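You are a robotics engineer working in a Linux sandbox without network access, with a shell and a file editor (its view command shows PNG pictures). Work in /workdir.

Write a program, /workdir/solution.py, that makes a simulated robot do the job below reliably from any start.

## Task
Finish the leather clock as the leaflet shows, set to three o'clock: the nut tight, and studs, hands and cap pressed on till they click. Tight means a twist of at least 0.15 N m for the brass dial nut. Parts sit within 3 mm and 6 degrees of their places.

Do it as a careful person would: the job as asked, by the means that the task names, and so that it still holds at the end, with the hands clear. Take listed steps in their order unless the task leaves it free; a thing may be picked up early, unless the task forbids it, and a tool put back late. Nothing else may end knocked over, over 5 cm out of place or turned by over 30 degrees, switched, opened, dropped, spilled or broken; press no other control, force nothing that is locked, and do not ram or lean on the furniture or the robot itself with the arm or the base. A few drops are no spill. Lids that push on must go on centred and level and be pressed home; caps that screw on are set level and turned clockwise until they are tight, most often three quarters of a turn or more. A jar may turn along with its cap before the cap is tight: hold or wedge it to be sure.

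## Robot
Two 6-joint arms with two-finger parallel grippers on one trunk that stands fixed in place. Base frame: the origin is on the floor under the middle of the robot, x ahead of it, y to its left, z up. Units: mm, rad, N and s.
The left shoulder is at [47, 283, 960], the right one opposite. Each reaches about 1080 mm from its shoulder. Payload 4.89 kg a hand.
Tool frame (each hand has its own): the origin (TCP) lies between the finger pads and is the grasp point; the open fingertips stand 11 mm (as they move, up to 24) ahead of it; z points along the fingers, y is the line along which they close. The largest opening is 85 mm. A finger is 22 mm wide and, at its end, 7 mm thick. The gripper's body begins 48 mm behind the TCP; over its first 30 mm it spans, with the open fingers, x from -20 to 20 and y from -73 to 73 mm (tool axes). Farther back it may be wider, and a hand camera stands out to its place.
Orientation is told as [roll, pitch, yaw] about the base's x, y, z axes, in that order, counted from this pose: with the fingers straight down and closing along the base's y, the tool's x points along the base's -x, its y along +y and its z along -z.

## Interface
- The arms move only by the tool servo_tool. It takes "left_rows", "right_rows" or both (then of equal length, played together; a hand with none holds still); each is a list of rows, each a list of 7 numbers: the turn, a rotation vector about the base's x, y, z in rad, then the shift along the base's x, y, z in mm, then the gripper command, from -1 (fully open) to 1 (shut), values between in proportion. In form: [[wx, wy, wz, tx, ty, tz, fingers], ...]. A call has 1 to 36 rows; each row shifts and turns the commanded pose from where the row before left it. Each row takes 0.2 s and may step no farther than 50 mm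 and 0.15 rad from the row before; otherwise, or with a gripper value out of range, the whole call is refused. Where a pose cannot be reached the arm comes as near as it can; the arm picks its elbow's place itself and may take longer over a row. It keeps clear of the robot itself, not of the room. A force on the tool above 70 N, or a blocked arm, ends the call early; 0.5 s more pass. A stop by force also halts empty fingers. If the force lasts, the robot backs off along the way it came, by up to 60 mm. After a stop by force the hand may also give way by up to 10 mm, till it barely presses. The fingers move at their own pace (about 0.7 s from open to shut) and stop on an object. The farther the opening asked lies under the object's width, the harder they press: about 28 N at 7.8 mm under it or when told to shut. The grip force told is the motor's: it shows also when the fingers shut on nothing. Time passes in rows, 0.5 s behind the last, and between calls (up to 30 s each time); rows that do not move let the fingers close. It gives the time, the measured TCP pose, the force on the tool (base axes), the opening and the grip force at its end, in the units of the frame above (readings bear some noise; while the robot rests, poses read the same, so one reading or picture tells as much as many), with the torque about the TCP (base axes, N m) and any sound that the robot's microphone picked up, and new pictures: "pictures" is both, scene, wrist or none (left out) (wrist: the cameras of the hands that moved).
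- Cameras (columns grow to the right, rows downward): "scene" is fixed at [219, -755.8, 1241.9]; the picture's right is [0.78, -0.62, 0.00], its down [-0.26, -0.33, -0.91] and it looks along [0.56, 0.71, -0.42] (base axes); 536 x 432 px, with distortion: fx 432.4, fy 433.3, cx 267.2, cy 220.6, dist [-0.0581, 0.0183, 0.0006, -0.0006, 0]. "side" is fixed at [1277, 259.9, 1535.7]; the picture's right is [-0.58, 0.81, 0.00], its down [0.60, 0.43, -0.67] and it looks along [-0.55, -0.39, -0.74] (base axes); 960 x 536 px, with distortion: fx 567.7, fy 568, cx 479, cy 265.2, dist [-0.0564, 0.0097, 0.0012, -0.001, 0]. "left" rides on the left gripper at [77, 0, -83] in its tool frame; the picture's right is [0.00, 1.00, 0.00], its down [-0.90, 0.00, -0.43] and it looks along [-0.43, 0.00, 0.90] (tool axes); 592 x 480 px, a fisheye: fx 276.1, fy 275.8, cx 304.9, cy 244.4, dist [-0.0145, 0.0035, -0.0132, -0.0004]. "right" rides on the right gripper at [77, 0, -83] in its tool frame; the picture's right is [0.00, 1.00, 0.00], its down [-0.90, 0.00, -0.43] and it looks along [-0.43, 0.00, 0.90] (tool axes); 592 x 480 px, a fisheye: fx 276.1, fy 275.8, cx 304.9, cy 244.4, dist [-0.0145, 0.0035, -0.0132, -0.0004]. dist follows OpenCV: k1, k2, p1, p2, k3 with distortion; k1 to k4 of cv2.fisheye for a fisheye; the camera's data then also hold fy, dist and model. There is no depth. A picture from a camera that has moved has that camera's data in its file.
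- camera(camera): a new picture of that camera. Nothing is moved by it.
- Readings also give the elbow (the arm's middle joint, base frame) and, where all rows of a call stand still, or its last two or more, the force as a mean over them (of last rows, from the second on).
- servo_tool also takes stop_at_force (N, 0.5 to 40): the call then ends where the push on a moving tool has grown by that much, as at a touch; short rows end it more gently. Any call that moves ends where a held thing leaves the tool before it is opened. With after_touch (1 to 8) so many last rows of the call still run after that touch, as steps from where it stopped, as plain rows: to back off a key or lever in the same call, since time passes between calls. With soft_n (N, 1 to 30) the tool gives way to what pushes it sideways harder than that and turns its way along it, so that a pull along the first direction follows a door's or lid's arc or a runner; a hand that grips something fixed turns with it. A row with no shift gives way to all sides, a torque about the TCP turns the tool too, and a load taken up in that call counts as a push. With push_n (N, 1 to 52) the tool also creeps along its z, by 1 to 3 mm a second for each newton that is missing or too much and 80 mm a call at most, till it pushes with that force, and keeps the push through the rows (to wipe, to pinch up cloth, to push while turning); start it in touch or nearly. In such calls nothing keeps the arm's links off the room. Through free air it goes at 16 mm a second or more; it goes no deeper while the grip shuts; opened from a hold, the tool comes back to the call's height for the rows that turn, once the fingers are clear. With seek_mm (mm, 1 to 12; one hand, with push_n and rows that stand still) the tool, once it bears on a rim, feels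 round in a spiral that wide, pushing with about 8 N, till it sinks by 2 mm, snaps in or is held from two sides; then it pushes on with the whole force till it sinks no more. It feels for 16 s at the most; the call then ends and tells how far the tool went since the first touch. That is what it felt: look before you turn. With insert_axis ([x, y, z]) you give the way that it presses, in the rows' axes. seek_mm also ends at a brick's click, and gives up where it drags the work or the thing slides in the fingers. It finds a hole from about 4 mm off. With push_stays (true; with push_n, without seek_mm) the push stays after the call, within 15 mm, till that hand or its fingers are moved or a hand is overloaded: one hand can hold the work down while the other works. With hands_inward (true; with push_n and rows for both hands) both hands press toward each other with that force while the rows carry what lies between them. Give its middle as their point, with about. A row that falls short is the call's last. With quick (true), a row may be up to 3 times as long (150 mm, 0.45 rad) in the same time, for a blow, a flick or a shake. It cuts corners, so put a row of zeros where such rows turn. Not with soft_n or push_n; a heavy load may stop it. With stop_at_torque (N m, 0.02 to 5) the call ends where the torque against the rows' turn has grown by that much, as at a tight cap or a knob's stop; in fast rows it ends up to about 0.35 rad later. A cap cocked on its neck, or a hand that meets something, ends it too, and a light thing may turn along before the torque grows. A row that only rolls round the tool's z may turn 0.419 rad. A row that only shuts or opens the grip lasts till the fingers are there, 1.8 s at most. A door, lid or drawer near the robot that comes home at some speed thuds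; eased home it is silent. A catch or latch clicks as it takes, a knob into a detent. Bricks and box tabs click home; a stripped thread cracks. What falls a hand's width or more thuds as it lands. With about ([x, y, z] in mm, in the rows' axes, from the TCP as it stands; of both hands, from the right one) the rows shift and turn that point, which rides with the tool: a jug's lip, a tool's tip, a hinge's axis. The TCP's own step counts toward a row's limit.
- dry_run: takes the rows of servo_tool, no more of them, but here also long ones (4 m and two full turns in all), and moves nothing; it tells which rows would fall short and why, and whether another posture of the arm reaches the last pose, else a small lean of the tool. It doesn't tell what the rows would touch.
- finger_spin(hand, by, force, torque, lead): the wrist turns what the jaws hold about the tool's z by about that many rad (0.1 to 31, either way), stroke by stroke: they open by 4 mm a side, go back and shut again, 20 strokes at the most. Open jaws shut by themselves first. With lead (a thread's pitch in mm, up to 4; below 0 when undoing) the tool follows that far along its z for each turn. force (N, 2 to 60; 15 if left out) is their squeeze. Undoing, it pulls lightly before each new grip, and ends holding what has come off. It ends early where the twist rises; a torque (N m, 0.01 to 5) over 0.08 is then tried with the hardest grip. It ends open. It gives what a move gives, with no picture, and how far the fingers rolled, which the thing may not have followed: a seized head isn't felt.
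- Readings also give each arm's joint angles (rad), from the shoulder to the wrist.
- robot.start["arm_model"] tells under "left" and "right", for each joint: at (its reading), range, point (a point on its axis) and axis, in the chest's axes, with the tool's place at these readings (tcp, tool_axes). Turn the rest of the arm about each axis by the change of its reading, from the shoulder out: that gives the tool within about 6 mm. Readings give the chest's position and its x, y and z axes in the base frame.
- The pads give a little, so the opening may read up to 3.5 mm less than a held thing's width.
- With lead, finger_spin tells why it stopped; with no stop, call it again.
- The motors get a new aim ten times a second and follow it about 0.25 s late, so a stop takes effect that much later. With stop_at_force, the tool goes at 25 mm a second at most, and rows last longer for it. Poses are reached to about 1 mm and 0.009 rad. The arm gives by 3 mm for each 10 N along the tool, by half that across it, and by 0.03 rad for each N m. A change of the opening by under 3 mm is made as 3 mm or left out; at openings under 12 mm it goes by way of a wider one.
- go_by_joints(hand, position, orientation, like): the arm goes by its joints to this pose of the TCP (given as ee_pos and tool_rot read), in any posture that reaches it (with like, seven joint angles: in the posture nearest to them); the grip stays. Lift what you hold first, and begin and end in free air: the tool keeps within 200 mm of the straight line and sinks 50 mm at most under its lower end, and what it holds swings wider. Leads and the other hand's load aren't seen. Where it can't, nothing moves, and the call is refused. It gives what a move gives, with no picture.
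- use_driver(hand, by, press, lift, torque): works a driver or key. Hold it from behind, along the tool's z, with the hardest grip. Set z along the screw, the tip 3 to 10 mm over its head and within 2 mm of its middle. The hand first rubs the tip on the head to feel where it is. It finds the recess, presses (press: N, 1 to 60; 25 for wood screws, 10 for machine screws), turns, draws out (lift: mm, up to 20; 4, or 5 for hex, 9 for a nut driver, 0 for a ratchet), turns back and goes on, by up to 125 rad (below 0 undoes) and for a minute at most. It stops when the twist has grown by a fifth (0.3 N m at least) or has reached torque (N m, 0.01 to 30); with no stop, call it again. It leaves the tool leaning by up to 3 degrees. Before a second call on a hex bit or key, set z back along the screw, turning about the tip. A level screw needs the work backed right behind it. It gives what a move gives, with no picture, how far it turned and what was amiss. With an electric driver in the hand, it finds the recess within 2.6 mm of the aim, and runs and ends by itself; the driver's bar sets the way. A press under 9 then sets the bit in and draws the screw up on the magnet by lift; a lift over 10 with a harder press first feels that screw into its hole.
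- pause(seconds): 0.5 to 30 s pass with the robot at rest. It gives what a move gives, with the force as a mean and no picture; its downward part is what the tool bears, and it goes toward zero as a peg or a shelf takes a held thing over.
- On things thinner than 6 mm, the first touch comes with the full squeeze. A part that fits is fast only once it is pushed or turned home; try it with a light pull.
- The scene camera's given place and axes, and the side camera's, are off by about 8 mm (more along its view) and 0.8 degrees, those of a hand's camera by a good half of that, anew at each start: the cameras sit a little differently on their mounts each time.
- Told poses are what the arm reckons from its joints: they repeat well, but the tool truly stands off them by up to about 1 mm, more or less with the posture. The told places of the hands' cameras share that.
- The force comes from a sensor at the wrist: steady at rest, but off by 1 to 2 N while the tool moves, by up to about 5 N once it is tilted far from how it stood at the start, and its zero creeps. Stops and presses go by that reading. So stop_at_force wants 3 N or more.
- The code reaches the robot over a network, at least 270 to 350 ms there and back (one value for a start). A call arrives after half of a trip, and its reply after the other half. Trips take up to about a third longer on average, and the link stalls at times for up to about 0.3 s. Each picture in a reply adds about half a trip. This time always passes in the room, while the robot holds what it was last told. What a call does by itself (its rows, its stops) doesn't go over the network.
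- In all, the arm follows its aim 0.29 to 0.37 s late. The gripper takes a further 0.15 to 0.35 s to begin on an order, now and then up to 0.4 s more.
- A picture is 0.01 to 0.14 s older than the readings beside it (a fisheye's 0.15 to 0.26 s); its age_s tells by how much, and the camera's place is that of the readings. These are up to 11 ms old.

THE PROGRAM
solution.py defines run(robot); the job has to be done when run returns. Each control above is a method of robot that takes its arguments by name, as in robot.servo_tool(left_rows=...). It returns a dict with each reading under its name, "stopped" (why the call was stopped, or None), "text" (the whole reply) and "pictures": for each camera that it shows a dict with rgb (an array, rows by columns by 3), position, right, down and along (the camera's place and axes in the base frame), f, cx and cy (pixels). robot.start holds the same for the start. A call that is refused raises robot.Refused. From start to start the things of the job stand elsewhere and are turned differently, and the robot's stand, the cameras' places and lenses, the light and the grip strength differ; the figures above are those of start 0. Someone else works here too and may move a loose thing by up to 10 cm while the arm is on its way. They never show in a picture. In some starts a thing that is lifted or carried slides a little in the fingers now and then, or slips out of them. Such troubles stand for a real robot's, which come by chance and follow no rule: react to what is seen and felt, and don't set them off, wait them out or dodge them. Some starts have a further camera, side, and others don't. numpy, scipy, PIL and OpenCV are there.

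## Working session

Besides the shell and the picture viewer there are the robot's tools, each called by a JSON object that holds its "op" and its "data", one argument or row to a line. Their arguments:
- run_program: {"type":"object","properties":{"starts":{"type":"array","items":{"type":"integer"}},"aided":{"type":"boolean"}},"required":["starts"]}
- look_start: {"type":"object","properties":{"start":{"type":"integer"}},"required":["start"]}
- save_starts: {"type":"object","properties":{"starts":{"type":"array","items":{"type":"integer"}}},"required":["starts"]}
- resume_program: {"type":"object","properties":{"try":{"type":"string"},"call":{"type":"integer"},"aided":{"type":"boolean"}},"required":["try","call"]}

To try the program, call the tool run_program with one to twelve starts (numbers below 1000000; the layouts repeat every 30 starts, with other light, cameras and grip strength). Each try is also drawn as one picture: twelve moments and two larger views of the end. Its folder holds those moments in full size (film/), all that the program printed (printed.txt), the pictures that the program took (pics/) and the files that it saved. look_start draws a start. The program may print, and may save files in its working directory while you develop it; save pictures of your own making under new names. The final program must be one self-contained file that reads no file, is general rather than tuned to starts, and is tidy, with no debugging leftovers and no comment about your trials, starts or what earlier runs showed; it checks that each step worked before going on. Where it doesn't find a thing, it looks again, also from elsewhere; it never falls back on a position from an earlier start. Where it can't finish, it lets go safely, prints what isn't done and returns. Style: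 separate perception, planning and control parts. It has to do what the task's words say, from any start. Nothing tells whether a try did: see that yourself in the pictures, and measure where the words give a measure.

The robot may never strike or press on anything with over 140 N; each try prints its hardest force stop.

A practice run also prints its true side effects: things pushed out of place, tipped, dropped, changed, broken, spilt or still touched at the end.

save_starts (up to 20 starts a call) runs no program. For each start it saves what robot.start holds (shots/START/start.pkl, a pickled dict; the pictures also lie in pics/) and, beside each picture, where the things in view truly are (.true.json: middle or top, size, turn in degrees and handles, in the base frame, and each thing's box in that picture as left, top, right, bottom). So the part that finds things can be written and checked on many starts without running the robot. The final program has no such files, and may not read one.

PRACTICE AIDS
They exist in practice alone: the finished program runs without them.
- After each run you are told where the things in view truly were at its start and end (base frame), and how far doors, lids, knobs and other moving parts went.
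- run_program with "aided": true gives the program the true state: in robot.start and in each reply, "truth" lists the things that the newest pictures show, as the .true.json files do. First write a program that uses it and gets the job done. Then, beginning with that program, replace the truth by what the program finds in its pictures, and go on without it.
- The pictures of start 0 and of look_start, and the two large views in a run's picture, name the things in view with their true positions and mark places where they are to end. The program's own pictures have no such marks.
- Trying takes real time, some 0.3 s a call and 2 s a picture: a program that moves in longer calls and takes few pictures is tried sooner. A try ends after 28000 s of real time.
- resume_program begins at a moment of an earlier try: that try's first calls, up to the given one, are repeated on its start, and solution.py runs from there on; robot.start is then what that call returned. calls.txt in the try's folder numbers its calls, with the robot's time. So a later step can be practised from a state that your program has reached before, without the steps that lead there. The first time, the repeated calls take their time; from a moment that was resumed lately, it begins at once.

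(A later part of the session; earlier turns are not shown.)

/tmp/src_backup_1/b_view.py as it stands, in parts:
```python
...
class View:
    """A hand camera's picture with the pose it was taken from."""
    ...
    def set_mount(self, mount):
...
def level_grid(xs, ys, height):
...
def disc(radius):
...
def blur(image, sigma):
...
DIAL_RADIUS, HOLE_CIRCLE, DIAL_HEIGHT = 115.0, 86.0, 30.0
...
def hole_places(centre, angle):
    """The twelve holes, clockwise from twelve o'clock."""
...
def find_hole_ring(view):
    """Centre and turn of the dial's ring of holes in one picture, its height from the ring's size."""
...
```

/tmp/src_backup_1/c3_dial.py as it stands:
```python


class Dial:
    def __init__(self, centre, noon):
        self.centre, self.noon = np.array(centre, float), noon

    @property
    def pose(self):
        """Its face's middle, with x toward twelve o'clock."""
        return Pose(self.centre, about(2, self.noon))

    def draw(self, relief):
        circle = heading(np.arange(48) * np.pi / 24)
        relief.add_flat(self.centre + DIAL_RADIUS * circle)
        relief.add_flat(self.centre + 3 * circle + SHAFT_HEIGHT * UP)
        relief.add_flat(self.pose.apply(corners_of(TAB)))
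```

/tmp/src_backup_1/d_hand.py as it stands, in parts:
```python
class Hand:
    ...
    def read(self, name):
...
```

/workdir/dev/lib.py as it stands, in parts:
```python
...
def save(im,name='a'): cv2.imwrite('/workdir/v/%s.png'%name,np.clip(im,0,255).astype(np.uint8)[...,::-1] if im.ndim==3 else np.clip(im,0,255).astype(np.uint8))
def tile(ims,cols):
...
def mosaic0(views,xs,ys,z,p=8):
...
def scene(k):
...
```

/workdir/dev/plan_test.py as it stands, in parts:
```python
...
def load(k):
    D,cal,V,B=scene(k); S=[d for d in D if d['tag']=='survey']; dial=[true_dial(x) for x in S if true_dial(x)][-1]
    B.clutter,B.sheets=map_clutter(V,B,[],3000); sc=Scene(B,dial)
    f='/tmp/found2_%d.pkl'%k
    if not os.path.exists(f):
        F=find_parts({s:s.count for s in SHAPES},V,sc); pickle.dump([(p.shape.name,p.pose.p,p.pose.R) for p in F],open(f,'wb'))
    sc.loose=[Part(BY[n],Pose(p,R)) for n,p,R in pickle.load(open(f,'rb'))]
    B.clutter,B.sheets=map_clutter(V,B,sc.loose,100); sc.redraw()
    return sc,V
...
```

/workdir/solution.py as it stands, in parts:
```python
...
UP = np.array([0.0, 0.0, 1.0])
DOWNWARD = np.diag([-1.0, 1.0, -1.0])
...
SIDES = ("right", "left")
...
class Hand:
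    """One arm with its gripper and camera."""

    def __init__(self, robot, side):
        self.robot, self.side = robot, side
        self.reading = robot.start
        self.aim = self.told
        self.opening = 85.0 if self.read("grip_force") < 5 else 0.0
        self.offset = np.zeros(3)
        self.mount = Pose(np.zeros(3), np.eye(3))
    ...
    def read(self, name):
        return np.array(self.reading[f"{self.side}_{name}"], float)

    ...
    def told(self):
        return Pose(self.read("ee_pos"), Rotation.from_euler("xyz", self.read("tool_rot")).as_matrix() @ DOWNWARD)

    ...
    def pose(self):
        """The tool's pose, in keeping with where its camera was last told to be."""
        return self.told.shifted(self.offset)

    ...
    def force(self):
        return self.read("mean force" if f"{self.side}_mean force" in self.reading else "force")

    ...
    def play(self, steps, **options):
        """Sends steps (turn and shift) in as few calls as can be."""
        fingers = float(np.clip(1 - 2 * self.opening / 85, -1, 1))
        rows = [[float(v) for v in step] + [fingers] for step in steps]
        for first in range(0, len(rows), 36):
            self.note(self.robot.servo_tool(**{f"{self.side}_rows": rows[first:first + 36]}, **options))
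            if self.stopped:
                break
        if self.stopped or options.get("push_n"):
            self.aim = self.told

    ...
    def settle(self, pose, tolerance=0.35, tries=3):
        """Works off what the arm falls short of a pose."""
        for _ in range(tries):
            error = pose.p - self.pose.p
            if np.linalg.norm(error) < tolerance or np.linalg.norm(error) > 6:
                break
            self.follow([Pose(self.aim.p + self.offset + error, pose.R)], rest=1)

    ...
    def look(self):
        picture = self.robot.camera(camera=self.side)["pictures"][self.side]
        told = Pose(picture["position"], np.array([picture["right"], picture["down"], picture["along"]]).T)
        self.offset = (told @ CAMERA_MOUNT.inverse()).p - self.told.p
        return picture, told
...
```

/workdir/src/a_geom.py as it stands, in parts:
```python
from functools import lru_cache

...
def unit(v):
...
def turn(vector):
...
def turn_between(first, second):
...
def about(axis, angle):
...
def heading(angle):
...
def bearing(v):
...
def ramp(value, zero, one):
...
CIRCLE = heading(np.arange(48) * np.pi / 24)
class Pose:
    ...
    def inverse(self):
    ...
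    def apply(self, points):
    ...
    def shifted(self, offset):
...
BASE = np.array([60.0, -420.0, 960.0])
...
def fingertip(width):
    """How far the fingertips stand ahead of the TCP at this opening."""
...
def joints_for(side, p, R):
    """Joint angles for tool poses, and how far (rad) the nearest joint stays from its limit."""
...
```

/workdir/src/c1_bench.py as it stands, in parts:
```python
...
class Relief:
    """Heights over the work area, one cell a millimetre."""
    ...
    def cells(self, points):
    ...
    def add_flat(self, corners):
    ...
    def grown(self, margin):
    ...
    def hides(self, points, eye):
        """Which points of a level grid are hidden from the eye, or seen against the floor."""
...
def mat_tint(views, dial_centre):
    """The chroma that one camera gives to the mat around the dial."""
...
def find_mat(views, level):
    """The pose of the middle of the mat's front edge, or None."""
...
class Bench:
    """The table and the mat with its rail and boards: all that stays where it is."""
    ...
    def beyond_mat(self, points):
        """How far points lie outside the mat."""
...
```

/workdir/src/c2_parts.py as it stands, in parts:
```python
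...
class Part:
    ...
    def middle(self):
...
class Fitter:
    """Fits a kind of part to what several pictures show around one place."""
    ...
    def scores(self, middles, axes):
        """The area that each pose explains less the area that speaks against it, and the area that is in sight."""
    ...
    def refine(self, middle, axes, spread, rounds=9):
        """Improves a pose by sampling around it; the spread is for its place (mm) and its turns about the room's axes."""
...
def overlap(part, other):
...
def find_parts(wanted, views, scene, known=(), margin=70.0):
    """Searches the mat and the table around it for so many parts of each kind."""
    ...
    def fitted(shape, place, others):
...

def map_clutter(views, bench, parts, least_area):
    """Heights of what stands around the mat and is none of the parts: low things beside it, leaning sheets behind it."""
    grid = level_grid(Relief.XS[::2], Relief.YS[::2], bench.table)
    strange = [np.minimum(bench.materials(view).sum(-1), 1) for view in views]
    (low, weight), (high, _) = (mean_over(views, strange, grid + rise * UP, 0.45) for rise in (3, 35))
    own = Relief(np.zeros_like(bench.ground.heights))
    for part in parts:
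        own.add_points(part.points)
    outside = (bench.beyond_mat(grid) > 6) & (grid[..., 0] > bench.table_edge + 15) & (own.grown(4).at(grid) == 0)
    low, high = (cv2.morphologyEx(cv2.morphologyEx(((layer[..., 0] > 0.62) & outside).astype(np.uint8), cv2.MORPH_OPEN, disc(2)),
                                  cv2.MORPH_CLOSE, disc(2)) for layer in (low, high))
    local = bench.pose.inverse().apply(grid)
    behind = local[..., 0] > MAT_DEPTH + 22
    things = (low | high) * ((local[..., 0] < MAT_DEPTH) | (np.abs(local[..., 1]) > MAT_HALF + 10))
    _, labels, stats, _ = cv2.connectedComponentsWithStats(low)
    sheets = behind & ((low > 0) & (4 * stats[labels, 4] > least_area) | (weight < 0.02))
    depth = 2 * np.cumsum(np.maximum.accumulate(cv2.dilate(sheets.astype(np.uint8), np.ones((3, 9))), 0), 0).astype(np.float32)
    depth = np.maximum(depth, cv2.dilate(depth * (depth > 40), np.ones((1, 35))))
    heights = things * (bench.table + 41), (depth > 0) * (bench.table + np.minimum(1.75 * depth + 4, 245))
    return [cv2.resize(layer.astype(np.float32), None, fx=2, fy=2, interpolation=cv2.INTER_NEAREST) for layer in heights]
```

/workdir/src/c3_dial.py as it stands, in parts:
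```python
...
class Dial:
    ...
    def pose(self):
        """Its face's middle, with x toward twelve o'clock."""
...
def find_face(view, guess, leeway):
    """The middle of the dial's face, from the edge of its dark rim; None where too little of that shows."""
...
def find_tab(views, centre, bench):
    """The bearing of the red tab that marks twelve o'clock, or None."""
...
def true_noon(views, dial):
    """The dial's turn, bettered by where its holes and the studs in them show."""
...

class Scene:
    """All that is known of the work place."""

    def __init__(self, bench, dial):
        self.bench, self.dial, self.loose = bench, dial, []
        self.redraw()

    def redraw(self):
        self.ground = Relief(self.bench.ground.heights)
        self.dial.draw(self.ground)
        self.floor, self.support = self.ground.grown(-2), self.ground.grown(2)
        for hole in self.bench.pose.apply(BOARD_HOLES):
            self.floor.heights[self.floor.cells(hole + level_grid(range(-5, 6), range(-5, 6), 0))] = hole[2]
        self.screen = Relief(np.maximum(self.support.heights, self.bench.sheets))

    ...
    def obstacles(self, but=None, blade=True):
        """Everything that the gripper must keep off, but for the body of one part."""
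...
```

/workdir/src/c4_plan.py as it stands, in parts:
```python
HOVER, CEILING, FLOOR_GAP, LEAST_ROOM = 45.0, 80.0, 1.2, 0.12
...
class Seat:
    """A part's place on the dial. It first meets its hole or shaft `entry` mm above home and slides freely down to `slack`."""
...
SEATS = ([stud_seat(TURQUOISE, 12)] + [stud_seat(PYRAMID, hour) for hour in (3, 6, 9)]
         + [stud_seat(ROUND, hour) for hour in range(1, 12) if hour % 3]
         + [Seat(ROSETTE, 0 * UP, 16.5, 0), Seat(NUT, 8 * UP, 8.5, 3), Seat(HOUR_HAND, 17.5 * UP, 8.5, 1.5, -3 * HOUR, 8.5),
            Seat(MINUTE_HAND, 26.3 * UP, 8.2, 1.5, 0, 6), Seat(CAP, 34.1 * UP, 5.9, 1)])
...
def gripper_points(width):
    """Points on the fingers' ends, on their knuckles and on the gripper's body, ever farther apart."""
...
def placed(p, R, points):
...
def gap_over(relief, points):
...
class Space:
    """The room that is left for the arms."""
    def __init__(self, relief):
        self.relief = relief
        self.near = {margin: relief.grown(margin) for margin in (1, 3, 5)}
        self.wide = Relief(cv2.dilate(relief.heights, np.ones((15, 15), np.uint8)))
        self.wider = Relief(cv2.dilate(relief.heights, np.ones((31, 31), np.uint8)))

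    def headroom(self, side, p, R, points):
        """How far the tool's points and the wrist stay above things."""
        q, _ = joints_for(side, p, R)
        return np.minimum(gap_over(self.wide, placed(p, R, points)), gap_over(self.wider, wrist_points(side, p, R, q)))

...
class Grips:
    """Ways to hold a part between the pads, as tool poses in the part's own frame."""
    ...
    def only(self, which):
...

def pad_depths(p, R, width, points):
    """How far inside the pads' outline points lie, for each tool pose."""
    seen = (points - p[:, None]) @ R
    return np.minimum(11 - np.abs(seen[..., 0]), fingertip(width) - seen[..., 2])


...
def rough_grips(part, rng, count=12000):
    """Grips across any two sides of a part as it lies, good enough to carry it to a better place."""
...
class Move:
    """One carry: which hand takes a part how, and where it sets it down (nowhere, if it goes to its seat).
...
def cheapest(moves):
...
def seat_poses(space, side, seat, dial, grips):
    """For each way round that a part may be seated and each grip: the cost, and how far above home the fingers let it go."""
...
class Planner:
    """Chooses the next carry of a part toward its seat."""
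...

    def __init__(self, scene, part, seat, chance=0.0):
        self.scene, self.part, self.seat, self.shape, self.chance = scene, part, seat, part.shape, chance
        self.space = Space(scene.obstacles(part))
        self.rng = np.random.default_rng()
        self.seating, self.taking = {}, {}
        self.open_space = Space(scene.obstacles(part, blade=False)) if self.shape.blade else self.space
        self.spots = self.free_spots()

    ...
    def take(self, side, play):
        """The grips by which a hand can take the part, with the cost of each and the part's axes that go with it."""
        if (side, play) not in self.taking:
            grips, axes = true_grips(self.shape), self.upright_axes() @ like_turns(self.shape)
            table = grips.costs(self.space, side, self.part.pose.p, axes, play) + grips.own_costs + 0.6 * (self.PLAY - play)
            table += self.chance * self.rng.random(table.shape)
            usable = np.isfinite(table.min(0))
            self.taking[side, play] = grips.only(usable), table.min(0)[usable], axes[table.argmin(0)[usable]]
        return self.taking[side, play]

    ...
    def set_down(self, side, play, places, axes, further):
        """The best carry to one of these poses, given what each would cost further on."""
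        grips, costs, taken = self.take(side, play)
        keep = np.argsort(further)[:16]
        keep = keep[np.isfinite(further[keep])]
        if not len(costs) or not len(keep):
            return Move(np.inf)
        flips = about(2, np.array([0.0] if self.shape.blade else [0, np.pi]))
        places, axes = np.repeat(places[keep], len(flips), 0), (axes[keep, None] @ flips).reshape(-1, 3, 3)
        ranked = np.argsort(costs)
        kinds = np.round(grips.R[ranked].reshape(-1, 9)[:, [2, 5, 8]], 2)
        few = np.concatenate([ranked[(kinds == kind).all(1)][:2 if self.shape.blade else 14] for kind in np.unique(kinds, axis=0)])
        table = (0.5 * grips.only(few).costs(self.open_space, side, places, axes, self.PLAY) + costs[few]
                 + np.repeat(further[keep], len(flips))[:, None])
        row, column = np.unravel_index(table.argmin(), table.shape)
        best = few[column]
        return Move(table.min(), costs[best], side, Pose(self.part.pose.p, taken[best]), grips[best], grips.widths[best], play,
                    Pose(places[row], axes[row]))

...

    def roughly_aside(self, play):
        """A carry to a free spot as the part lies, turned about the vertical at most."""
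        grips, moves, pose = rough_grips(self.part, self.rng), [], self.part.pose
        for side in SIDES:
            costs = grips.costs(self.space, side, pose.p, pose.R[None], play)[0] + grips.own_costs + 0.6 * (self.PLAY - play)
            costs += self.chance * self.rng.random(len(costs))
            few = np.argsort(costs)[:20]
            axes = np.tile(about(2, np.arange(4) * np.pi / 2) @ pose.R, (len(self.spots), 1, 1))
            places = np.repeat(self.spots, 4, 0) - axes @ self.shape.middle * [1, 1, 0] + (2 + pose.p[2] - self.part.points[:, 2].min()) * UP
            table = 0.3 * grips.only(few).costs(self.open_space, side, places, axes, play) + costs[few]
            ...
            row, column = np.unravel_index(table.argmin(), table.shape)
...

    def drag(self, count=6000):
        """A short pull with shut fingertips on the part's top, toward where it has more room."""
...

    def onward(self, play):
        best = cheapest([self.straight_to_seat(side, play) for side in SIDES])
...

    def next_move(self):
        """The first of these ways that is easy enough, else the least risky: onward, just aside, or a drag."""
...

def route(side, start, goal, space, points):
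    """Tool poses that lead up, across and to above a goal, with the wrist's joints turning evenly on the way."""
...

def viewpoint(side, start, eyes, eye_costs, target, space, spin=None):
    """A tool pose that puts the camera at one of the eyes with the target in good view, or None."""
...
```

```bash
cd /workdir
python - <<'EOF'
p='/workdir/src/c2_parts.py'; s=open(p).read()
s=s.replace("def map_clutter(views, bench, parts, least_area):","def map_clutter(views, bench, parts, least_size):")
s=s.replace('''    low, high = (cv2.morphologyEx(cv2.morphologyEx(((layer[..., 0] > 0.62) & outside).astype(np.uint8), cv2.MORPH_OPEN, disc(2)),
                                  cv2.MORPH_CLOSE, disc(2)) for layer in (low, high))
''','''    low, high = (((layer[..., 0] > 0.55) & outside).astype(np.uint8) for layer in (low, high))
''')
s=s.replace('''    things = (low | high) * ((local[..., 0] < MAT_DEPTH) | (np.abs(local[..., 1]) > MAT_HALF + 10))
    _, labels, stats, _ = cv2.connectedComponentsWithStats(low)
    sheets = behind & ((low > 0) & (4 * stats[labels, 4] > least_area) | (weight < 0.02))
''','''    things = cv2.morphologyEx(cv2.morphologyEx(low | high, cv2.MORPH_OPEN, disc(2)), cv2.MORPH_CLOSE, disc(2))
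    things *= (local[..., 0] < MAT_DEPTH) | (np.abs(local[..., 1]) > MAT_HALF + 10)
    _, labels, stats, _ = cv2.connectedComponentsWithStats(cv2.morphologyEx(low * behind, cv2.MORPH_OPEN, disc(1)))
    sheets = (labels > 0) & (2 * stats[:, 2:4].max(1) > least_size)[labels] | behind & (weight < 0.02)
''')
open(p,'w').write(s)
p='/workdir/src/c4_plan.py'; s=open(p).read()
s=s.replace('''        table = (0.5 * grips.only(few).costs(self.open_space, side, places, axes, self.PLAY) + costs[few]
                 + np.repeat(further[keep], len(flips))[:, None])
''','''        tips = places[:, 2:] + axes[:, 2] @ (grips.p + grips.R[:, :, 2] * fingertip(grips.widths)[:, None])[few].T
        drops = np.clip(self.scene.bench.level + 2 - tips + 11 * np.abs(axes[:, 2] @ grips.R[few, :, 0].T), 0, 4)
        table = (0.5 * grips.only(few).costs(self.open_space, side, places, axes, self.PLAY, drops) + costs[few] + 0.5 * drops
                 + np.repeat(further[keep], len(flips))[:, None])
''')
s=s.replace('''grips.widths[best], play,
                    Pose(places[row], axes[row]))''','''grips.widths[best], play,
                    Pose(places[row] + drops[row, column] * UP, axes[row]))''')
a=s.index('    def drag(self'); b=s.index('    def onward(self')
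s=s[:a]+'''    def drag(self, count=20000):
        """A short pull with shut fingertips on the part's top, toward where it has more room."""
        points, relief = self.part.points, self.open_space.relief
        top = points[points[:, 2] > points[:, 2].max() - 0.6].mean(0)
        room = cv2.distanceTransform((relief.heights < points[:, 2].min() + 3).astype(np.uint8), cv2.DIST_L2, 5)
        way, length, spin, lean, roll, x, y = self.rng.uniform(
            (0, 8, 0, 0, -0.15, -10, -4), (2 * np.pi, 25, 2 * np.pi, 0.55, 0.15, 10, 4), (count, 7)).T
        pulls = length[:, None] * heading(way)
        on_way = room[relief.cells(self.part.middle + np.linspace(0, 1, 5)[:, None, None] * pulls)]
        usable = (on_way.min(0) > on_way[0] - 1) & (self.part.middle[0] + pulls[:, 0] > self.scene.bench.table_edge + 20)
        R = about(2, spin) @ about(0, roll) @ about(1, -lean) @ DOWNWARD
        x = np.where(lean < 0.1, x, 11 + np.minimum(x / 3, self.shape.radius * np.sin(lean) / 2))
        p = top - np.einsum("nij,nj->ni", R, np.c_[x, y, np.full(count, fingertip(0))])
        R = R @ about(2, np.pi * (np.arange(count) % 2))
        own = np.abs(y) / 4 + 0.3 * np.maximum(x - 10, 0) + 0.05 * length + 0.25 * np.maximum(30 - on_way[-1], 0)
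        p, R, pulls, own = (some[usable] for some in (p, R, pulls, own))
        moves = []
        for side in SIDES if len(p) else ():
            costs = sum(self.open_space.costs(side, p + shift, R, 0, 0) for shift in (0, pulls)) / 2 + own
            best = costs.argmin()
            touch = self.part.pose.inverse() @ Pose(p[best], R[best])
            moves.append(Move(costs[best], 0, side, self.part.pose, touch, pull=pulls[best]))
        return cheapest(moves)

'''+s[b:]
open(p,'w').write(s)
p='/workdir/dev/plan_test.py'; s=open(p).read()
s=s.replace("map_clutter(V,B,[],3000)","map_clutter(V,B,[],90)").replace("map_clutter(V,B,sc.loose,100)","map_clutter(V,B,sc.loose,24)")
open(p,'w').write(s)
EOF
rm /tmp/found2_1.pkl /tmp/found2_7.pkl /tmp/found2_11.pkl
export OMP_NUM_THREADS=1 OPENBLAS_NUM_THREADS=1; timeout 570 python dev/plan_test.py 7 11 27 & timeout 570 python dev/plan_test.py 26 1 28; wait
cat > dev/dbg1.py <<'EOF'
__name__='x'
exec(open('/workdir/dev/plan_test.py').read())
ims=[]
for k in (1,7,11,27):
    sc,V=load(k); xs,ys=np.arange(1150,560,-2.2),np.arange(560,-600,-2.2)
    im=mosaic0(V,xs,ys,745); h=sc.obstacles().at(level_grid(xs,ys,0))-sc.bench.table
    im[...,2]+=np.clip(h*(h>35),0,200)*.8+40*(h>35); im[...,0]-=40*(h>35); ims.append(im)
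save(tile(ims,2))
EOF
python dev/dbg1.py
```

```text
26 77s ro90[360. -77.] r0.0Tpull[21.  1.][382. -75.] r0.0e59Tpull[  1. -10.][382. -85.] r4.5T>90 r0.1>49 r0.6e40 | ro81 r0.9>81 r0.0>49 l0.6e40
7 58s ro90 r2.5>90 r0.1>49 r0.6e40 | ro90[333. -35.] l3.7>90 r0.1>49 r0.6e40 | ro90 r0.9>90 r0.1>49 r0.6e40 | ro90 l0.7>90 l0.1>49 l0.6e40
1 55s ro90 FAIL[389. 176.  -0.] | ro90 l2.2>89 r0.1>49 l0.6e40 | ro90 r0.9>90 r0.1>49 r0.6e40
11 67s ro90 FAIL[399. 123.  -0.] | ro90 r0.8>90 r0.1>49 l0.6e40 | ro90 l0.4>90 l0.1>49 l0.6e40 | ro90 l3.3>90 r0.1>49 l0.8e50
28 87s tu164 l0.6>164 l0.2e55>89 r0.1>39 r0.4e50 | ro90[360. 183.] l0.0Tpull[21.  6.] l1.0>90 r0.1>49 l0.6e45 | ro173 r1.5e49>173 l0.7>89 r2.3e20
27 66s tu0[365. 119.] l0.0Tpull[ 7. -4.] l1.9 | ro159 l0.5>159 l1.2e50>49 r0.4e45
```

View /workdir/v/a.png

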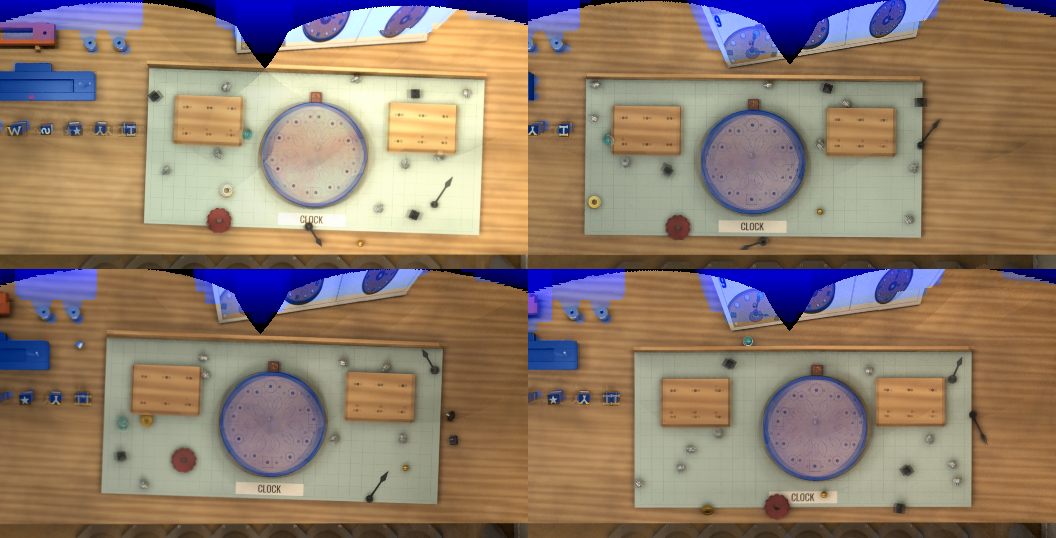

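```bash
cd /workdir
python - <<'EOF'
p='/workdir/src/c4_plan.py'; s=open(p).read()
s=s.replace('''        self.near = {margin: relief.grown(margin) for margin in (1, 3, 5)}
''','')
s=s.replace('''    def headroom(self, side''','''    @cached_property
    def near(self):
        return {margin: self.relief.grown(margin) for margin in (1, 3, 5)}

    def headroom(self, side''')
a=s.index('    def roughly_aside(self'); b=s.index('    def drag(self')
s=s[:a]+'''    def put_aside(self, side, grips, costs, play):
        """The best carry to a free spot as the part lies, turned about the vertical at most."""
        few, pose = np.argsort(costs)[:20], self.part.pose
        if not len(few) or not len(self.spots):
            return Move(np.inf)
        axes = np.tile(about(2, np.arange(6) * np.pi / 3) @ pose.R, (len(self.spots), 1, 1))
        places = np.repeat(self.spots, 6, 0) - axes @ self.shape.middle * [1, 1, 0] + (2 + pose.p[2] - self.part.points[:, 2].min()) * UP
        table = 0.3 * grips.only(few).costs(self.open_space, side, places, axes, play) + costs[few]
        table[gap_over(self.open_space.wide, placed(places, axes, self.shape.points[::3])) < 0] = np.inf
        row, column = np.unravel_index(table.argmin(), table.shape)
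        best = few[column]
        return Move(table.min(), costs[best], side, pose, grips[best], grips.widths[best], play, Pose(places[row], axes[row]))

    def roughly_aside(self, play):
        grips, pose = rough_grips(self.part, self.rng), self.part.pose
        own = grips.own_costs + 0.6 * (self.PLAY - play) + self.chance * self.rng.random(len(grips.p))
        return cheapest([self.put_aside(side, grips, grips.costs(self.space, side, pose.p, pose.R[None], play)[0] + own, play)
                         for side in SIDES])

'''+s[b:]
s=s.replace('''def pad_depths(''','''def single_grip(tool, width):
    return Grips(tool.p[None], tool.R[None], np.array([width]), np.zeros(1))


def pad_depths(''')
s=s.replace('''def route(side''','''def plan_press(space, seat, dial, likely_side):
    """Which hand presses a part home with its fingertips, and the tool's pose on the dial as the part gets there."""
    spin, lean = (np.radians(a.ravel()) for a in np.meshgrid(np.arange(0, 360, 15), np.arange(-28, 29, 4)))
    R, home = about(2, spin) @ about(1, lean) @ DOWNWARD, dial.pose @ seat.pose
    crown = seat.shape.points[seat.shape.points[:, 0] <= seat.shape.radius] @ home.R.T
    height = (R[:, :, 2] @ crown.T / R[:, 2:, 2]).max(1)
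    p = home.p + height[:, None] * UP - R[:, :, 2] * fingertip(seat.press_opening) + R[:, :, 1] * 3.5 * seat.shape.square
    costs = np.array([space.costs(side, p + 2 * UP, R, seat.press_opening, seat.press_opening) + 12 * lean ** 2
                      + 0.5 * (side != likely_side) + 0.1 * np.abs(joints_for(side, p, R)[0][:, 5]) for side in SIDES])
    side, best = np.unravel_index(costs.argmin(), costs.shape)
    return (SIDES[side], dial.pose.inverse() @ Pose(p[best], R[best])) if np.isfinite(costs.min()) else None


class Guess:
    """Where a hole may lie around its reckoned place, given the places where it was not."""

    def __init__(self, spread, capture):
        self.places, self.capture = level_grid(np.arange(-7, 7.1, 0.25), np.arange(-7, 7.1, 0.25), 0), capture
        self.odds = (1 + (self.places ** 2).sum(-1) / spread ** 2 / 3) ** -2.5

    def likeliest(self):
        return self.places.reshape(-1, 3)[blur(self.odds, 2 * self.capture).argmax()]

    def rule_out(self, place):
        self.odds *= 1 - 0.93 * np.exp(-(np.linalg.norm((self.places - place)[..., :2], axis=-1) / self.capture) ** 4)


def route(side''')
open(p,'w').write(s)
p='/workdir/src/a_geom.py'; s=open(p).read()
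s=s.replace('from functools import lru_cache','from functools import cached_property, lru_cache')
open(p,'w').write(s)
p='/workdir/src/c3_dial.py'; s=open(p).read()
s=s.replace('''        for hole in self.bench.pose.apply(BOARD_HOLES):
            self.floor.heights[self.floor.cells(hole + level_grid(range(-5, 6), range(-5, 6), 0))] = hole[2]
''','''        for hole in np.vstack([self.bench.pose.apply(BOARD_HOLES), hole_places(self.dial.centre - 9 * UP, self.dial.noon)]):
            self.floor.heights[self.floor.cells(hole + level_grid(range(-4, 5), range(-4, 5), 0))] = hole[2]
''')
s=s.replace('''class Scene:''','''def turn_error(shape, home, views, scene):
    """By how much a clock hand on the shaft is turned from where it should point."""
    angles, middle = np.radians(np.arange(-180, 180, 0.5)), home.apply(shape.middle)
    others = [part for part in scene.dial.parts if part.shape.blade and part.shape is not shape]
    gains, _ = Fitter(shape, middle, views, scene, others, 0).scores(np.tile(middle, (len(angles), 1)), about(2, angles) @ home.R)
    return angles[gains.argmax()]


class Scene:''')
open(p,'w').write(s)
EOF
cat > src/d_hand.py <<'EOF'


class Mishap(Exception):
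    """Something went otherwise than planned; the work can go on after a fresh look."""


class Stuck(Exception):
    """The job can't be finished."""


class Hand:
    """One arm with its gripper and camera."""

    def __init__(self, robot, side):
        self.robot, self.side = robot, side
        self.reading = robot.start
        self.aim = self.told
        self.opening, self.load = 85.0, None
        self.offset = np.zeros(3)
        self.mount, self.tint = Pose(np.zeros(3), np.eye(3)), (0, 0)
        self.clicks, self.stopped = 0, None

    def read(self, name):
        return np.array(self.reading[f"{self.side}_{name}"], float)

    @property
    def told(self):
        return Pose(self.read("ee_pos"), Rotation.from_euler("xyz", self.read("tool_rot")).as_matrix() @ DOWNWARD)

    @property
    def pose(self):
        """The tool's pose, in keeping with where its camera was last told to be."""
        return self.told.shifted(self.offset)

    @property
    def width(self):
        return float(self.read("width"))

    @property
    def force(self):
        return self.read("mean force" if f"{self.side}_mean force" in self.reading else "force")

    @property
    def points(self):
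        """Points on the gripper and on what it holds, in tool axes."""
        return np.vstack([*gripper_points(round(max(self.width, self.opening)))] + ([self.load.points] if self.load else []))[::2]

    def note(self, reply):
        self.reading, self.stopped = reply, reply["stopped"]
        self.clicks += any(word in str(reply.get("heard")) for word in ("snap", "click"))

    def play(self, steps, **options):
        """Sends steps (turn and shift) in as few calls as can be."""
        fingers = float(np.clip(1 - 2 * self.opening / 85, -1, 1))
        rows = [[float(v) for v in step] + [fingers] for step in steps]
        for first in range(0, len(rows), 36):
            self.note(self.robot.servo_tool(**{f"{self.side}_rows": rows[first:first + 36]}, **options))
            if self.stopped:
                self.aim = self.told
                break
        if self.load and self.opening == 0 and self.width < 4:
            raise Mishap(f"the {self.load.shape.name} has slipped out")

    def follow(self, poses, step=45.0, rest=0, **options):
        """Moves through poses; says whether it got to the end without a stop."""
        steps, before = [], self.force
        for pose in poses:
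            pose = pose.shifted(-self.offset)
            move = np.r_[turn_between(self.aim.R, pose.R), pose.p - self.aim.p]
            count = int(max(1, np.ceil(np.linalg.norm(move[:3]) / 0.145), np.ceil(np.linalg.norm(move[3:]) / step)))
            steps += [move / count] * count
            self.aim = pose
        self.play(steps + [np.zeros(6)] * rest, **options)
        told = self.told
        if np.linalg.norm(told.p - self.aim.p) < 1.5:
            self.aim = Pose(self.aim.p + 0.4 * (told.p - self.aim.p), turn(0.3 * turn_between(self.aim.R, told.R)) @ self.aim.R)
        elif not options or np.linalg.norm(self.force - before) < 2:
            self.aim = told
        return not self.stopped

    def settle(self, pose, tolerance=0.4, tries=2):
        """Works off what the arm falls short of a pose."""
        for _ in range(tries):
            error = pose.p - self.pose.p
            if np.linalg.norm(error) < tolerance:
                break
            self.follow([Pose(self.aim.p + self.offset + error, pose.R)], rest=1)

    def rise(self, height, step=45.0):
        self.follow([self.pose.shifted(height * UP)], step)

    def grip(self, opening):
        self.opening = opening
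        self.play([np.zeros(6)])

    def let_go(self, play=4.0):
        self.load = None
        self.grip(min(self.width + 2 * play + 1, 85))

    def spin(self, **options):
        self.load = None
        self.note(self.robot.finger_spin(hand=self.side, **options))
        self.aim, self.opening = self.told, self.width

    def look(self):
        view = View(self.robot.camera(camera=self.side)["pictures"][self.side], self.width, self.mount, self.tint)
        self.offset = view.tool.p - self.told.p
        return view


class Arms:
    """Moves the two hands through free air, one at a time."""
    PARK = {"right": Pose([430, -520, 1010], DOWNWARD), "left": Pose([430, 520, 1010], DOWNWARD)}

    def __init__(self, robot):
        self.hands = {side: Hand(robot, side) for side in SIDES}
        self.parked, self.active = set(), "right"
        self.keep_above(min(hand.pose.p[2] for hand in self.hands.values()) - 60, 1100)

    def keep_above(self, level, wall):
        """Until the bench is known: a level ceiling, and a slope that begins at some distance."""
        heights = level + np.clip(1.75 * (Relief.XS - wall), 0, 170)
        self.transit = self.viewing = Space(Relief(np.repeat(heights[:, None], len(Relief.YS), 1)))

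    def keep_off(self, scene):
        """Ways and viewpoints stay high enough to clear the dial even where it has been moved unseen."""
        bench = scene.bench
        things = np.maximum(scene.obstacles().grown(8).heights + 10, (bench.ground.heights > 0) * (bench.level + 46))
        self.transit = Space(Relief(np.maximum(things, (bench.ground.heights > 0) * (bench.level + CEILING))))
        halo = Relief(things)
        halo.add_flat(scene.dial.centre + 105 * CIRCLE + (SHAFT_HEIGHT + 6) * UP)
        self.viewing = Space(halo)

    def park(self, side):
        if side not in self.parked:
            self.cross(self.hands[side], self.PARK[side], False)
            self.parked.add(side)

    def cross(self, hand, goal, guarded):
        path = route(hand.side, hand.pose, goal, self.transit, hand.points)
        if not hand.follow(path + [goal] * (not guarded), 40 if hand.load else 45):
            raise Mishap(f"the {hand.side} arm was stopped on its way")
        if guarded and not hand.follow([goal], 5, 1, stop_at_force=10):
            raise Mishap(f"the {hand.side} hand met something")

    def travel(self, side, goal, guarded=True):
        for other in set(SIDES) - {side}:
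            self.park(other)
        self.parked.discard(side)
        self.active = side
        self.cross(self.hands[side], goal, guarded)

    def view(self, side, eyes, target, eye_costs=0.0, spin=None):
        """A picture of the target from the best of the eyes, or None if the hand can get to none."""
        hand = self.hands[side]
        pose = viewpoint(side, hand.pose, np.reshape(eyes, (-1, 3)), eye_costs, np.array(target), self.viewing, spin)
        if pose is None:
            return None
        hand.opening = hand.opening if hand.load else 85.0
        self.travel(side, pose, False)
        return hand.look()
EOF
cat > src/e_look.py <<'EOF'


def outward(side):
    return 1 if side == "left" else -1


class Lookout:
    """Takes the pictures that keep the scene up to date."""
    CALIBRATION = ((-130, 0, 0), (-40, 110, 0.3), (-60, -90, -1.3), (-60, 60, 1.3), (-20, -20, 2.6), (-100, 70, -2.4), (-90, -50, 0.6))

    def __init__(self, arms):
        self.arms, self.scene, self.rng = arms, None, np.random.default_rng()
        self.mistakes = []

    def first_sight(self, side):
        hand = self.arms.hands[side]
        for x, y in ((720, 120), (720, -60), (780, 250), (640, 30), (800, 30)):
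            eye = np.array([x, outward(side) * y, hand.robot.start[f"{side}_ee_pos"][2] + 90])
            view = self.arms.view(side, eye, eye + [40, 0, -390], spin=0)
            ring = view and find_hole_ring(view)
            if ring:
                return ring[0], [view]
        raise Stuck("the dial is nowhere to be seen")

    def calibrate(self, side):
        """Looks at the dial's holes from all round till they tell how the hand's camera sits."""
        for _ in range(3):
            centre, views = self.first_sight(side)
            self.arms.keep_above(centre[2] + SHAFT_HEIGHT + 15, centre[0] + 170)
            for count, (ahead, aside, spin) in enumerate(self.CALIBRATION, 1):
                away = unit((centre - BASE * [1, -outward(side), 1]) * [1, 1, 0])
                view = self.arms.view(side, centre + ahead * away - aside * outward(side) * np.cross(UP, away) + 185 * UP, centre, spin=spin)
                ring = view and find_hole_ring(view)
                if ring:
                    centre = np.r_[ring[0][:2], centre[2]]
                    views.append(view)
                found = calibrate(views) if count > 4 and len(views) > 5 else None
                if found:
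                    return views, found[1]
        raise Stuck("the dial's holes can't be made out")

    def sweep(self, side, mat, rows, scatter=0.0):
        views = []
        for count, u in enumerate(rows):
            for v in np.array([25, 160, 295, 430])[::-1 if count % 2 else 1] * outward(side):
                spot = mat.apply([u, v, 0]) + scatter * self.rng.normal(size=3) * [1, 1, 0]
                eyes = spot + np.array([(0, 0, 230), (-25, 0, 230), (-50, 0, 230), (-50, 0, 270), (-90, 0, 270)])
                views.append(self.arms.view(side, eyes, spot, np.arange(5), 2.6))
        return [view for view in views if view]

    def get_to_know(self):
        """Calibrates both cameras, then finds the mat, the dial and the parts."""
        seen = {side: self.calibrate(side) for side in SIDES}
        level = np.mean([centre[2] for _, centre in seen.values()])
        for side, (views, centre) in seen.items():
            hand = self.arms.hands[side]
            hand.mount, centre = calibrate(views, level) or calibrate(views)
            for view in views:
                view.set_mount(hand.mount)
            hand.tint = mat_tint(views[-2:], centre)
            for view in views:
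                view.tint = hand.tint
        first = [view for views, _ in seen.values() for view in views]
        mat = find_mat(first, level - DIAL_HEIGHT) or Pose(centre - [175, 0, DIAL_HEIGHT], np.eye(3))
        self.arms.keep_above(level + SHAFT_HEIGHT + 15, mat.p[0] + MAT_DEPTH + 40)
        for scatter in (0, 20, 30):
            views = [view for side in SIDES[::-1] for view in self.sweep(side, mat, (70, 210, 345), scatter)]
            found = find_mat(views + first, mat.p[2])
            if found:
                break
        else:
            raise Stuck("the mat can't be made out")
        bench = Bench(found, views)
        bench.clutter, bench.sheets = map_clutter(views, bench, [], 90)
        self.scene = Scene(bench, Dial(np.r_[centre[:2], level], 0))
        self.arms.keep_off(self.scene)
        self.find_dial()
        self.add_parts(views, {shape: shape.count for shape in SHAPES})
        bench.clutter, bench.sheets = map_clutter(views, bench, self.scene.loose, 24)
        self.redraw()

    def redraw(self):
        self.scene.redraw()
        self.arms.keep_off(self.scene)

    def around(self, side, place, count, height=150.0, radius=70.0):
        """Pictures of a place from different sides."""
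        patch, views = place + level_grid((-9, 0, 9), (-9, 0, 9), 0), []
        eyes = (place + radius * CIRCLE[::4, None] + (height + np.array([0, 25, 55]))[:, None] * UP).reshape(-1, 3)
        costs = np.array([6 * self.scene.screen.hides(patch, eye).mean() for eye in eyes]) + (eyes[:, 2] - place[2] - height) / 30
        for _ in range(count):
            view = self.arms.view(side, eyes, place, costs)
            if view:
                views.append(view)
                costs = costs + 5 * ramp(np.linalg.norm((eyes - view.pose.p)[:, :2], axis=1), 1.7 * radius, 0.3 * radius)
        return views

    def find_dial(self):
        """Finds the dial anew, wherever it has got to and however it is turned."""
        dial, side = self.scene.dial, self.arms.active
        for height in (230, 290, 230, 330):
            views = self.around(side, dial.centre, 1, height, 40)
            centre = find_face(views[0], dial.centre, height - 90) if views else None
            if centre is None:
                continue
            views = self.around(side, centre, 2, 200, 60)
            centres = [find_face(view, centre, 10) for view in views]
            dial.centre = centre
            if not views or any(other is None or np.linalg.norm(other - centre) > 4 for other in centres):
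                continue
            dial.centre, noon = np.mean(centres, 0), find_tab(views, centre, self.scene.bench)
            if noon is not None:
                dial.noon = noon
                dial.noon = true_noon(views, dial)
                return self.redraw()
        raise Stuck("the dial is nowhere to be seen")

    def check_dial(self, hand):
        """The hand's picture if it shows the dial about where it was; otherwise the dial is looked for, and None."""
        dial, view = self.scene.dial, hand.look()
        centre = find_face(view, dial.centre, 12)
        if centre is None or np.linalg.norm(centre - dial.centre) > 3.5:
            before = dial.centre
            self.find_dial()
            return None if np.linalg.norm(dial.centre - before) > 1.5 else False
        dial.centre = centre
        dial.noon = true_noon([view], dial)
        return view

    def add_parts(self, views, wanted, margin=70.0):
        scene = self.scene
        found = find_parts(wanted, views, scene, scene.loose + scene.dial.parts + self.mistakes, margin)
        scene.loose += found
        return found

    def search(self, shape, near, thoroughness):
        """Looks for a missing part: around where it last was, else over the whole bench."""
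        scene = self.scene
        if near is not None:
            side = self.arms.active
            views = self.around(side, np.r_[near[:2], scene.bench.level], 3, 220, 80)
            if any(part.fill > 0.5 for part in self.add_parts(views, {shape: 1}, 200)):
                return
        self.mistakes = self.mistakes if thoroughness % 3 < 2 else []
        self.find_dial()
        views = [view for side in SIDES for view in self.sweep(side, scene.bench.pose, (30, 190, 345), 20)]
        present = [part.shape for part in scene.loose + scene.dial.parts]
        self.add_parts(views, {kind: max(kind.count - present.count(kind), kind is shape) for kind in SHAPES}, 100 + 50 * thoroughness)

    def refit(self, part, views, leeway=9.0):
        place = np.r_[part.middle[:2], max(part.points[:, 2].min(), self.scene.bench.table) + 8]
        return Fitter(part.shape, place, views, self.scene, self.scene.others(part), leeway).fit()

    def inspect(self, side, part):
        """Measures a part's pose, and its neighbours', from close by; None if it isn't there."""
        views = self.around(side, part.middle, 3)
        fit = self.refit(part, views) if views else None
        if fit is None or fit.fill < 0.2 or fit.merit < 6:
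            return None
        part.pose, part.fill = fit.pose, fit.fill
        for other in self.scene.loose:
            if other is not part and np.linalg.norm(other.points - part.middle, axis=1).min() < 40:
                fit = self.refit(other, views, 4.0)
                if fit.fill > 0.5 and not overlap(fit, part):
                    other.pose = fit.pose
        return views

    def last_look(self, hand, part, views):
        """How far from its reckoned place a part shows to a hand that is about to take it."""
        view, others, middle = hand.look(), self.scene.others(part), part.middle
        fits = [Fitter(part.shape, middle, some, self.scene, others, 3.0).refine(middle, part.pose.R, (0.9, 0.9, 0, 0, 0, 0), 7)
                for some in ([view], views + [view])]
        if fits[0].fill < 0.35 * part.fill or np.linalg.norm(fits[0].middle - middle) > 3:
            raise Mishap(f"the {part.shape.name} is no longer where it was")
        return 0.6 * fits[0].middle + 0.4 * fits[1].middle - middle
EOF
cat > src/f_task.py <<'EOF'


class Clockmaker:
    """Puts the clock together, part by part."""
    TRIES, NUT_TORQUE = 16, 0.22

    def __init__(self, robot):
        self.arms = Arms(robot)
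        self.lookout = Lookout(self.arms)
        self.to_do = list(SEATS)
        self.last_seen = None

    @property
    def scene(self):
        return self.lookout.scene

    def work(self):
        self.lookout.get_to_know()
        while self.to_do:
            self.install(self.to_do[0])
            self.to_do.pop(0)

    def install(self, seat):
        """Gets a part into its seat and fast, whatever happens on the way."""
        in_seat, setbacks, searches = False, 0, 0
        for _ in range(self.TRIES + 6):
            try:
                if self.lookout.troubled:
                    self.recover()
                if not in_seat and not any(part.shape is seat.shape for part in self.scene.loose):
                    self.lookout.search(seat.shape, self.last_seen, searches)
                    self.last_seen, searches = None, searches + 1
                in_seat = in_seat or self.advance(seat, min(0.6 * setbacks, 2.5))
                if in_seat and self.fasten(seat):
                    return self.scene.dial.fitted.append((seat.shape, seat.pose))
                in_seat = False
            except Mishap as mishap:
                print(f"{seat.name}: {mishap}; trying again")
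                self.lookout.troubled, setbacks = True, setbacks + 1
            if setbacks > self.TRIES or searches > 6:
                break
        raise Stuck(f"the {seat.name} could not be put on")

    def recover(self):
        """Empties the hands, lifts them clear and makes sure of the dial."""
        for hand in self.arms.hands.values():
            if hand.load and hand.width > 4:
                self.put_away(hand)
            elif hand.load:
                self.last_seen, hand.load = hand.pose.p, None
        self.lookout.find_dial()
        self.lookout.troubled = False

    def choose(self, seat, chance):
        """The part of the right kind that has most room around it and lies nearest."""
        parts = [part for part in self.scene.loose if part.shape is seat.shape]
        hand, bench = self.arms.hands[self.arms.active], self.scene.bench
        return min(parts, default=None, key=lambda part: np.linalg.norm(part.middle - hand.pose.p) + 3 * bench.beyond_mat(part.middle)
                   + 300 * ramp(part.fill, 0.6, 0.2) + 300 * chance * self.lookout.rng.random())

    def advance(self, seat, chance):
        """Makes the next carry toward a seat; says whether a part sits in it now."""
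        part, lookout = self.choose(seat, chance), self.lookout
        if part is None:
            return False
        move = Planner(self.scene, part, seat, chance).next_move()
        side = move.side if move else "left" if part.middle[1] > 0 else "right"
        for _ in range(2):
            views = lookout.inspect(side, part)
            if views is None:
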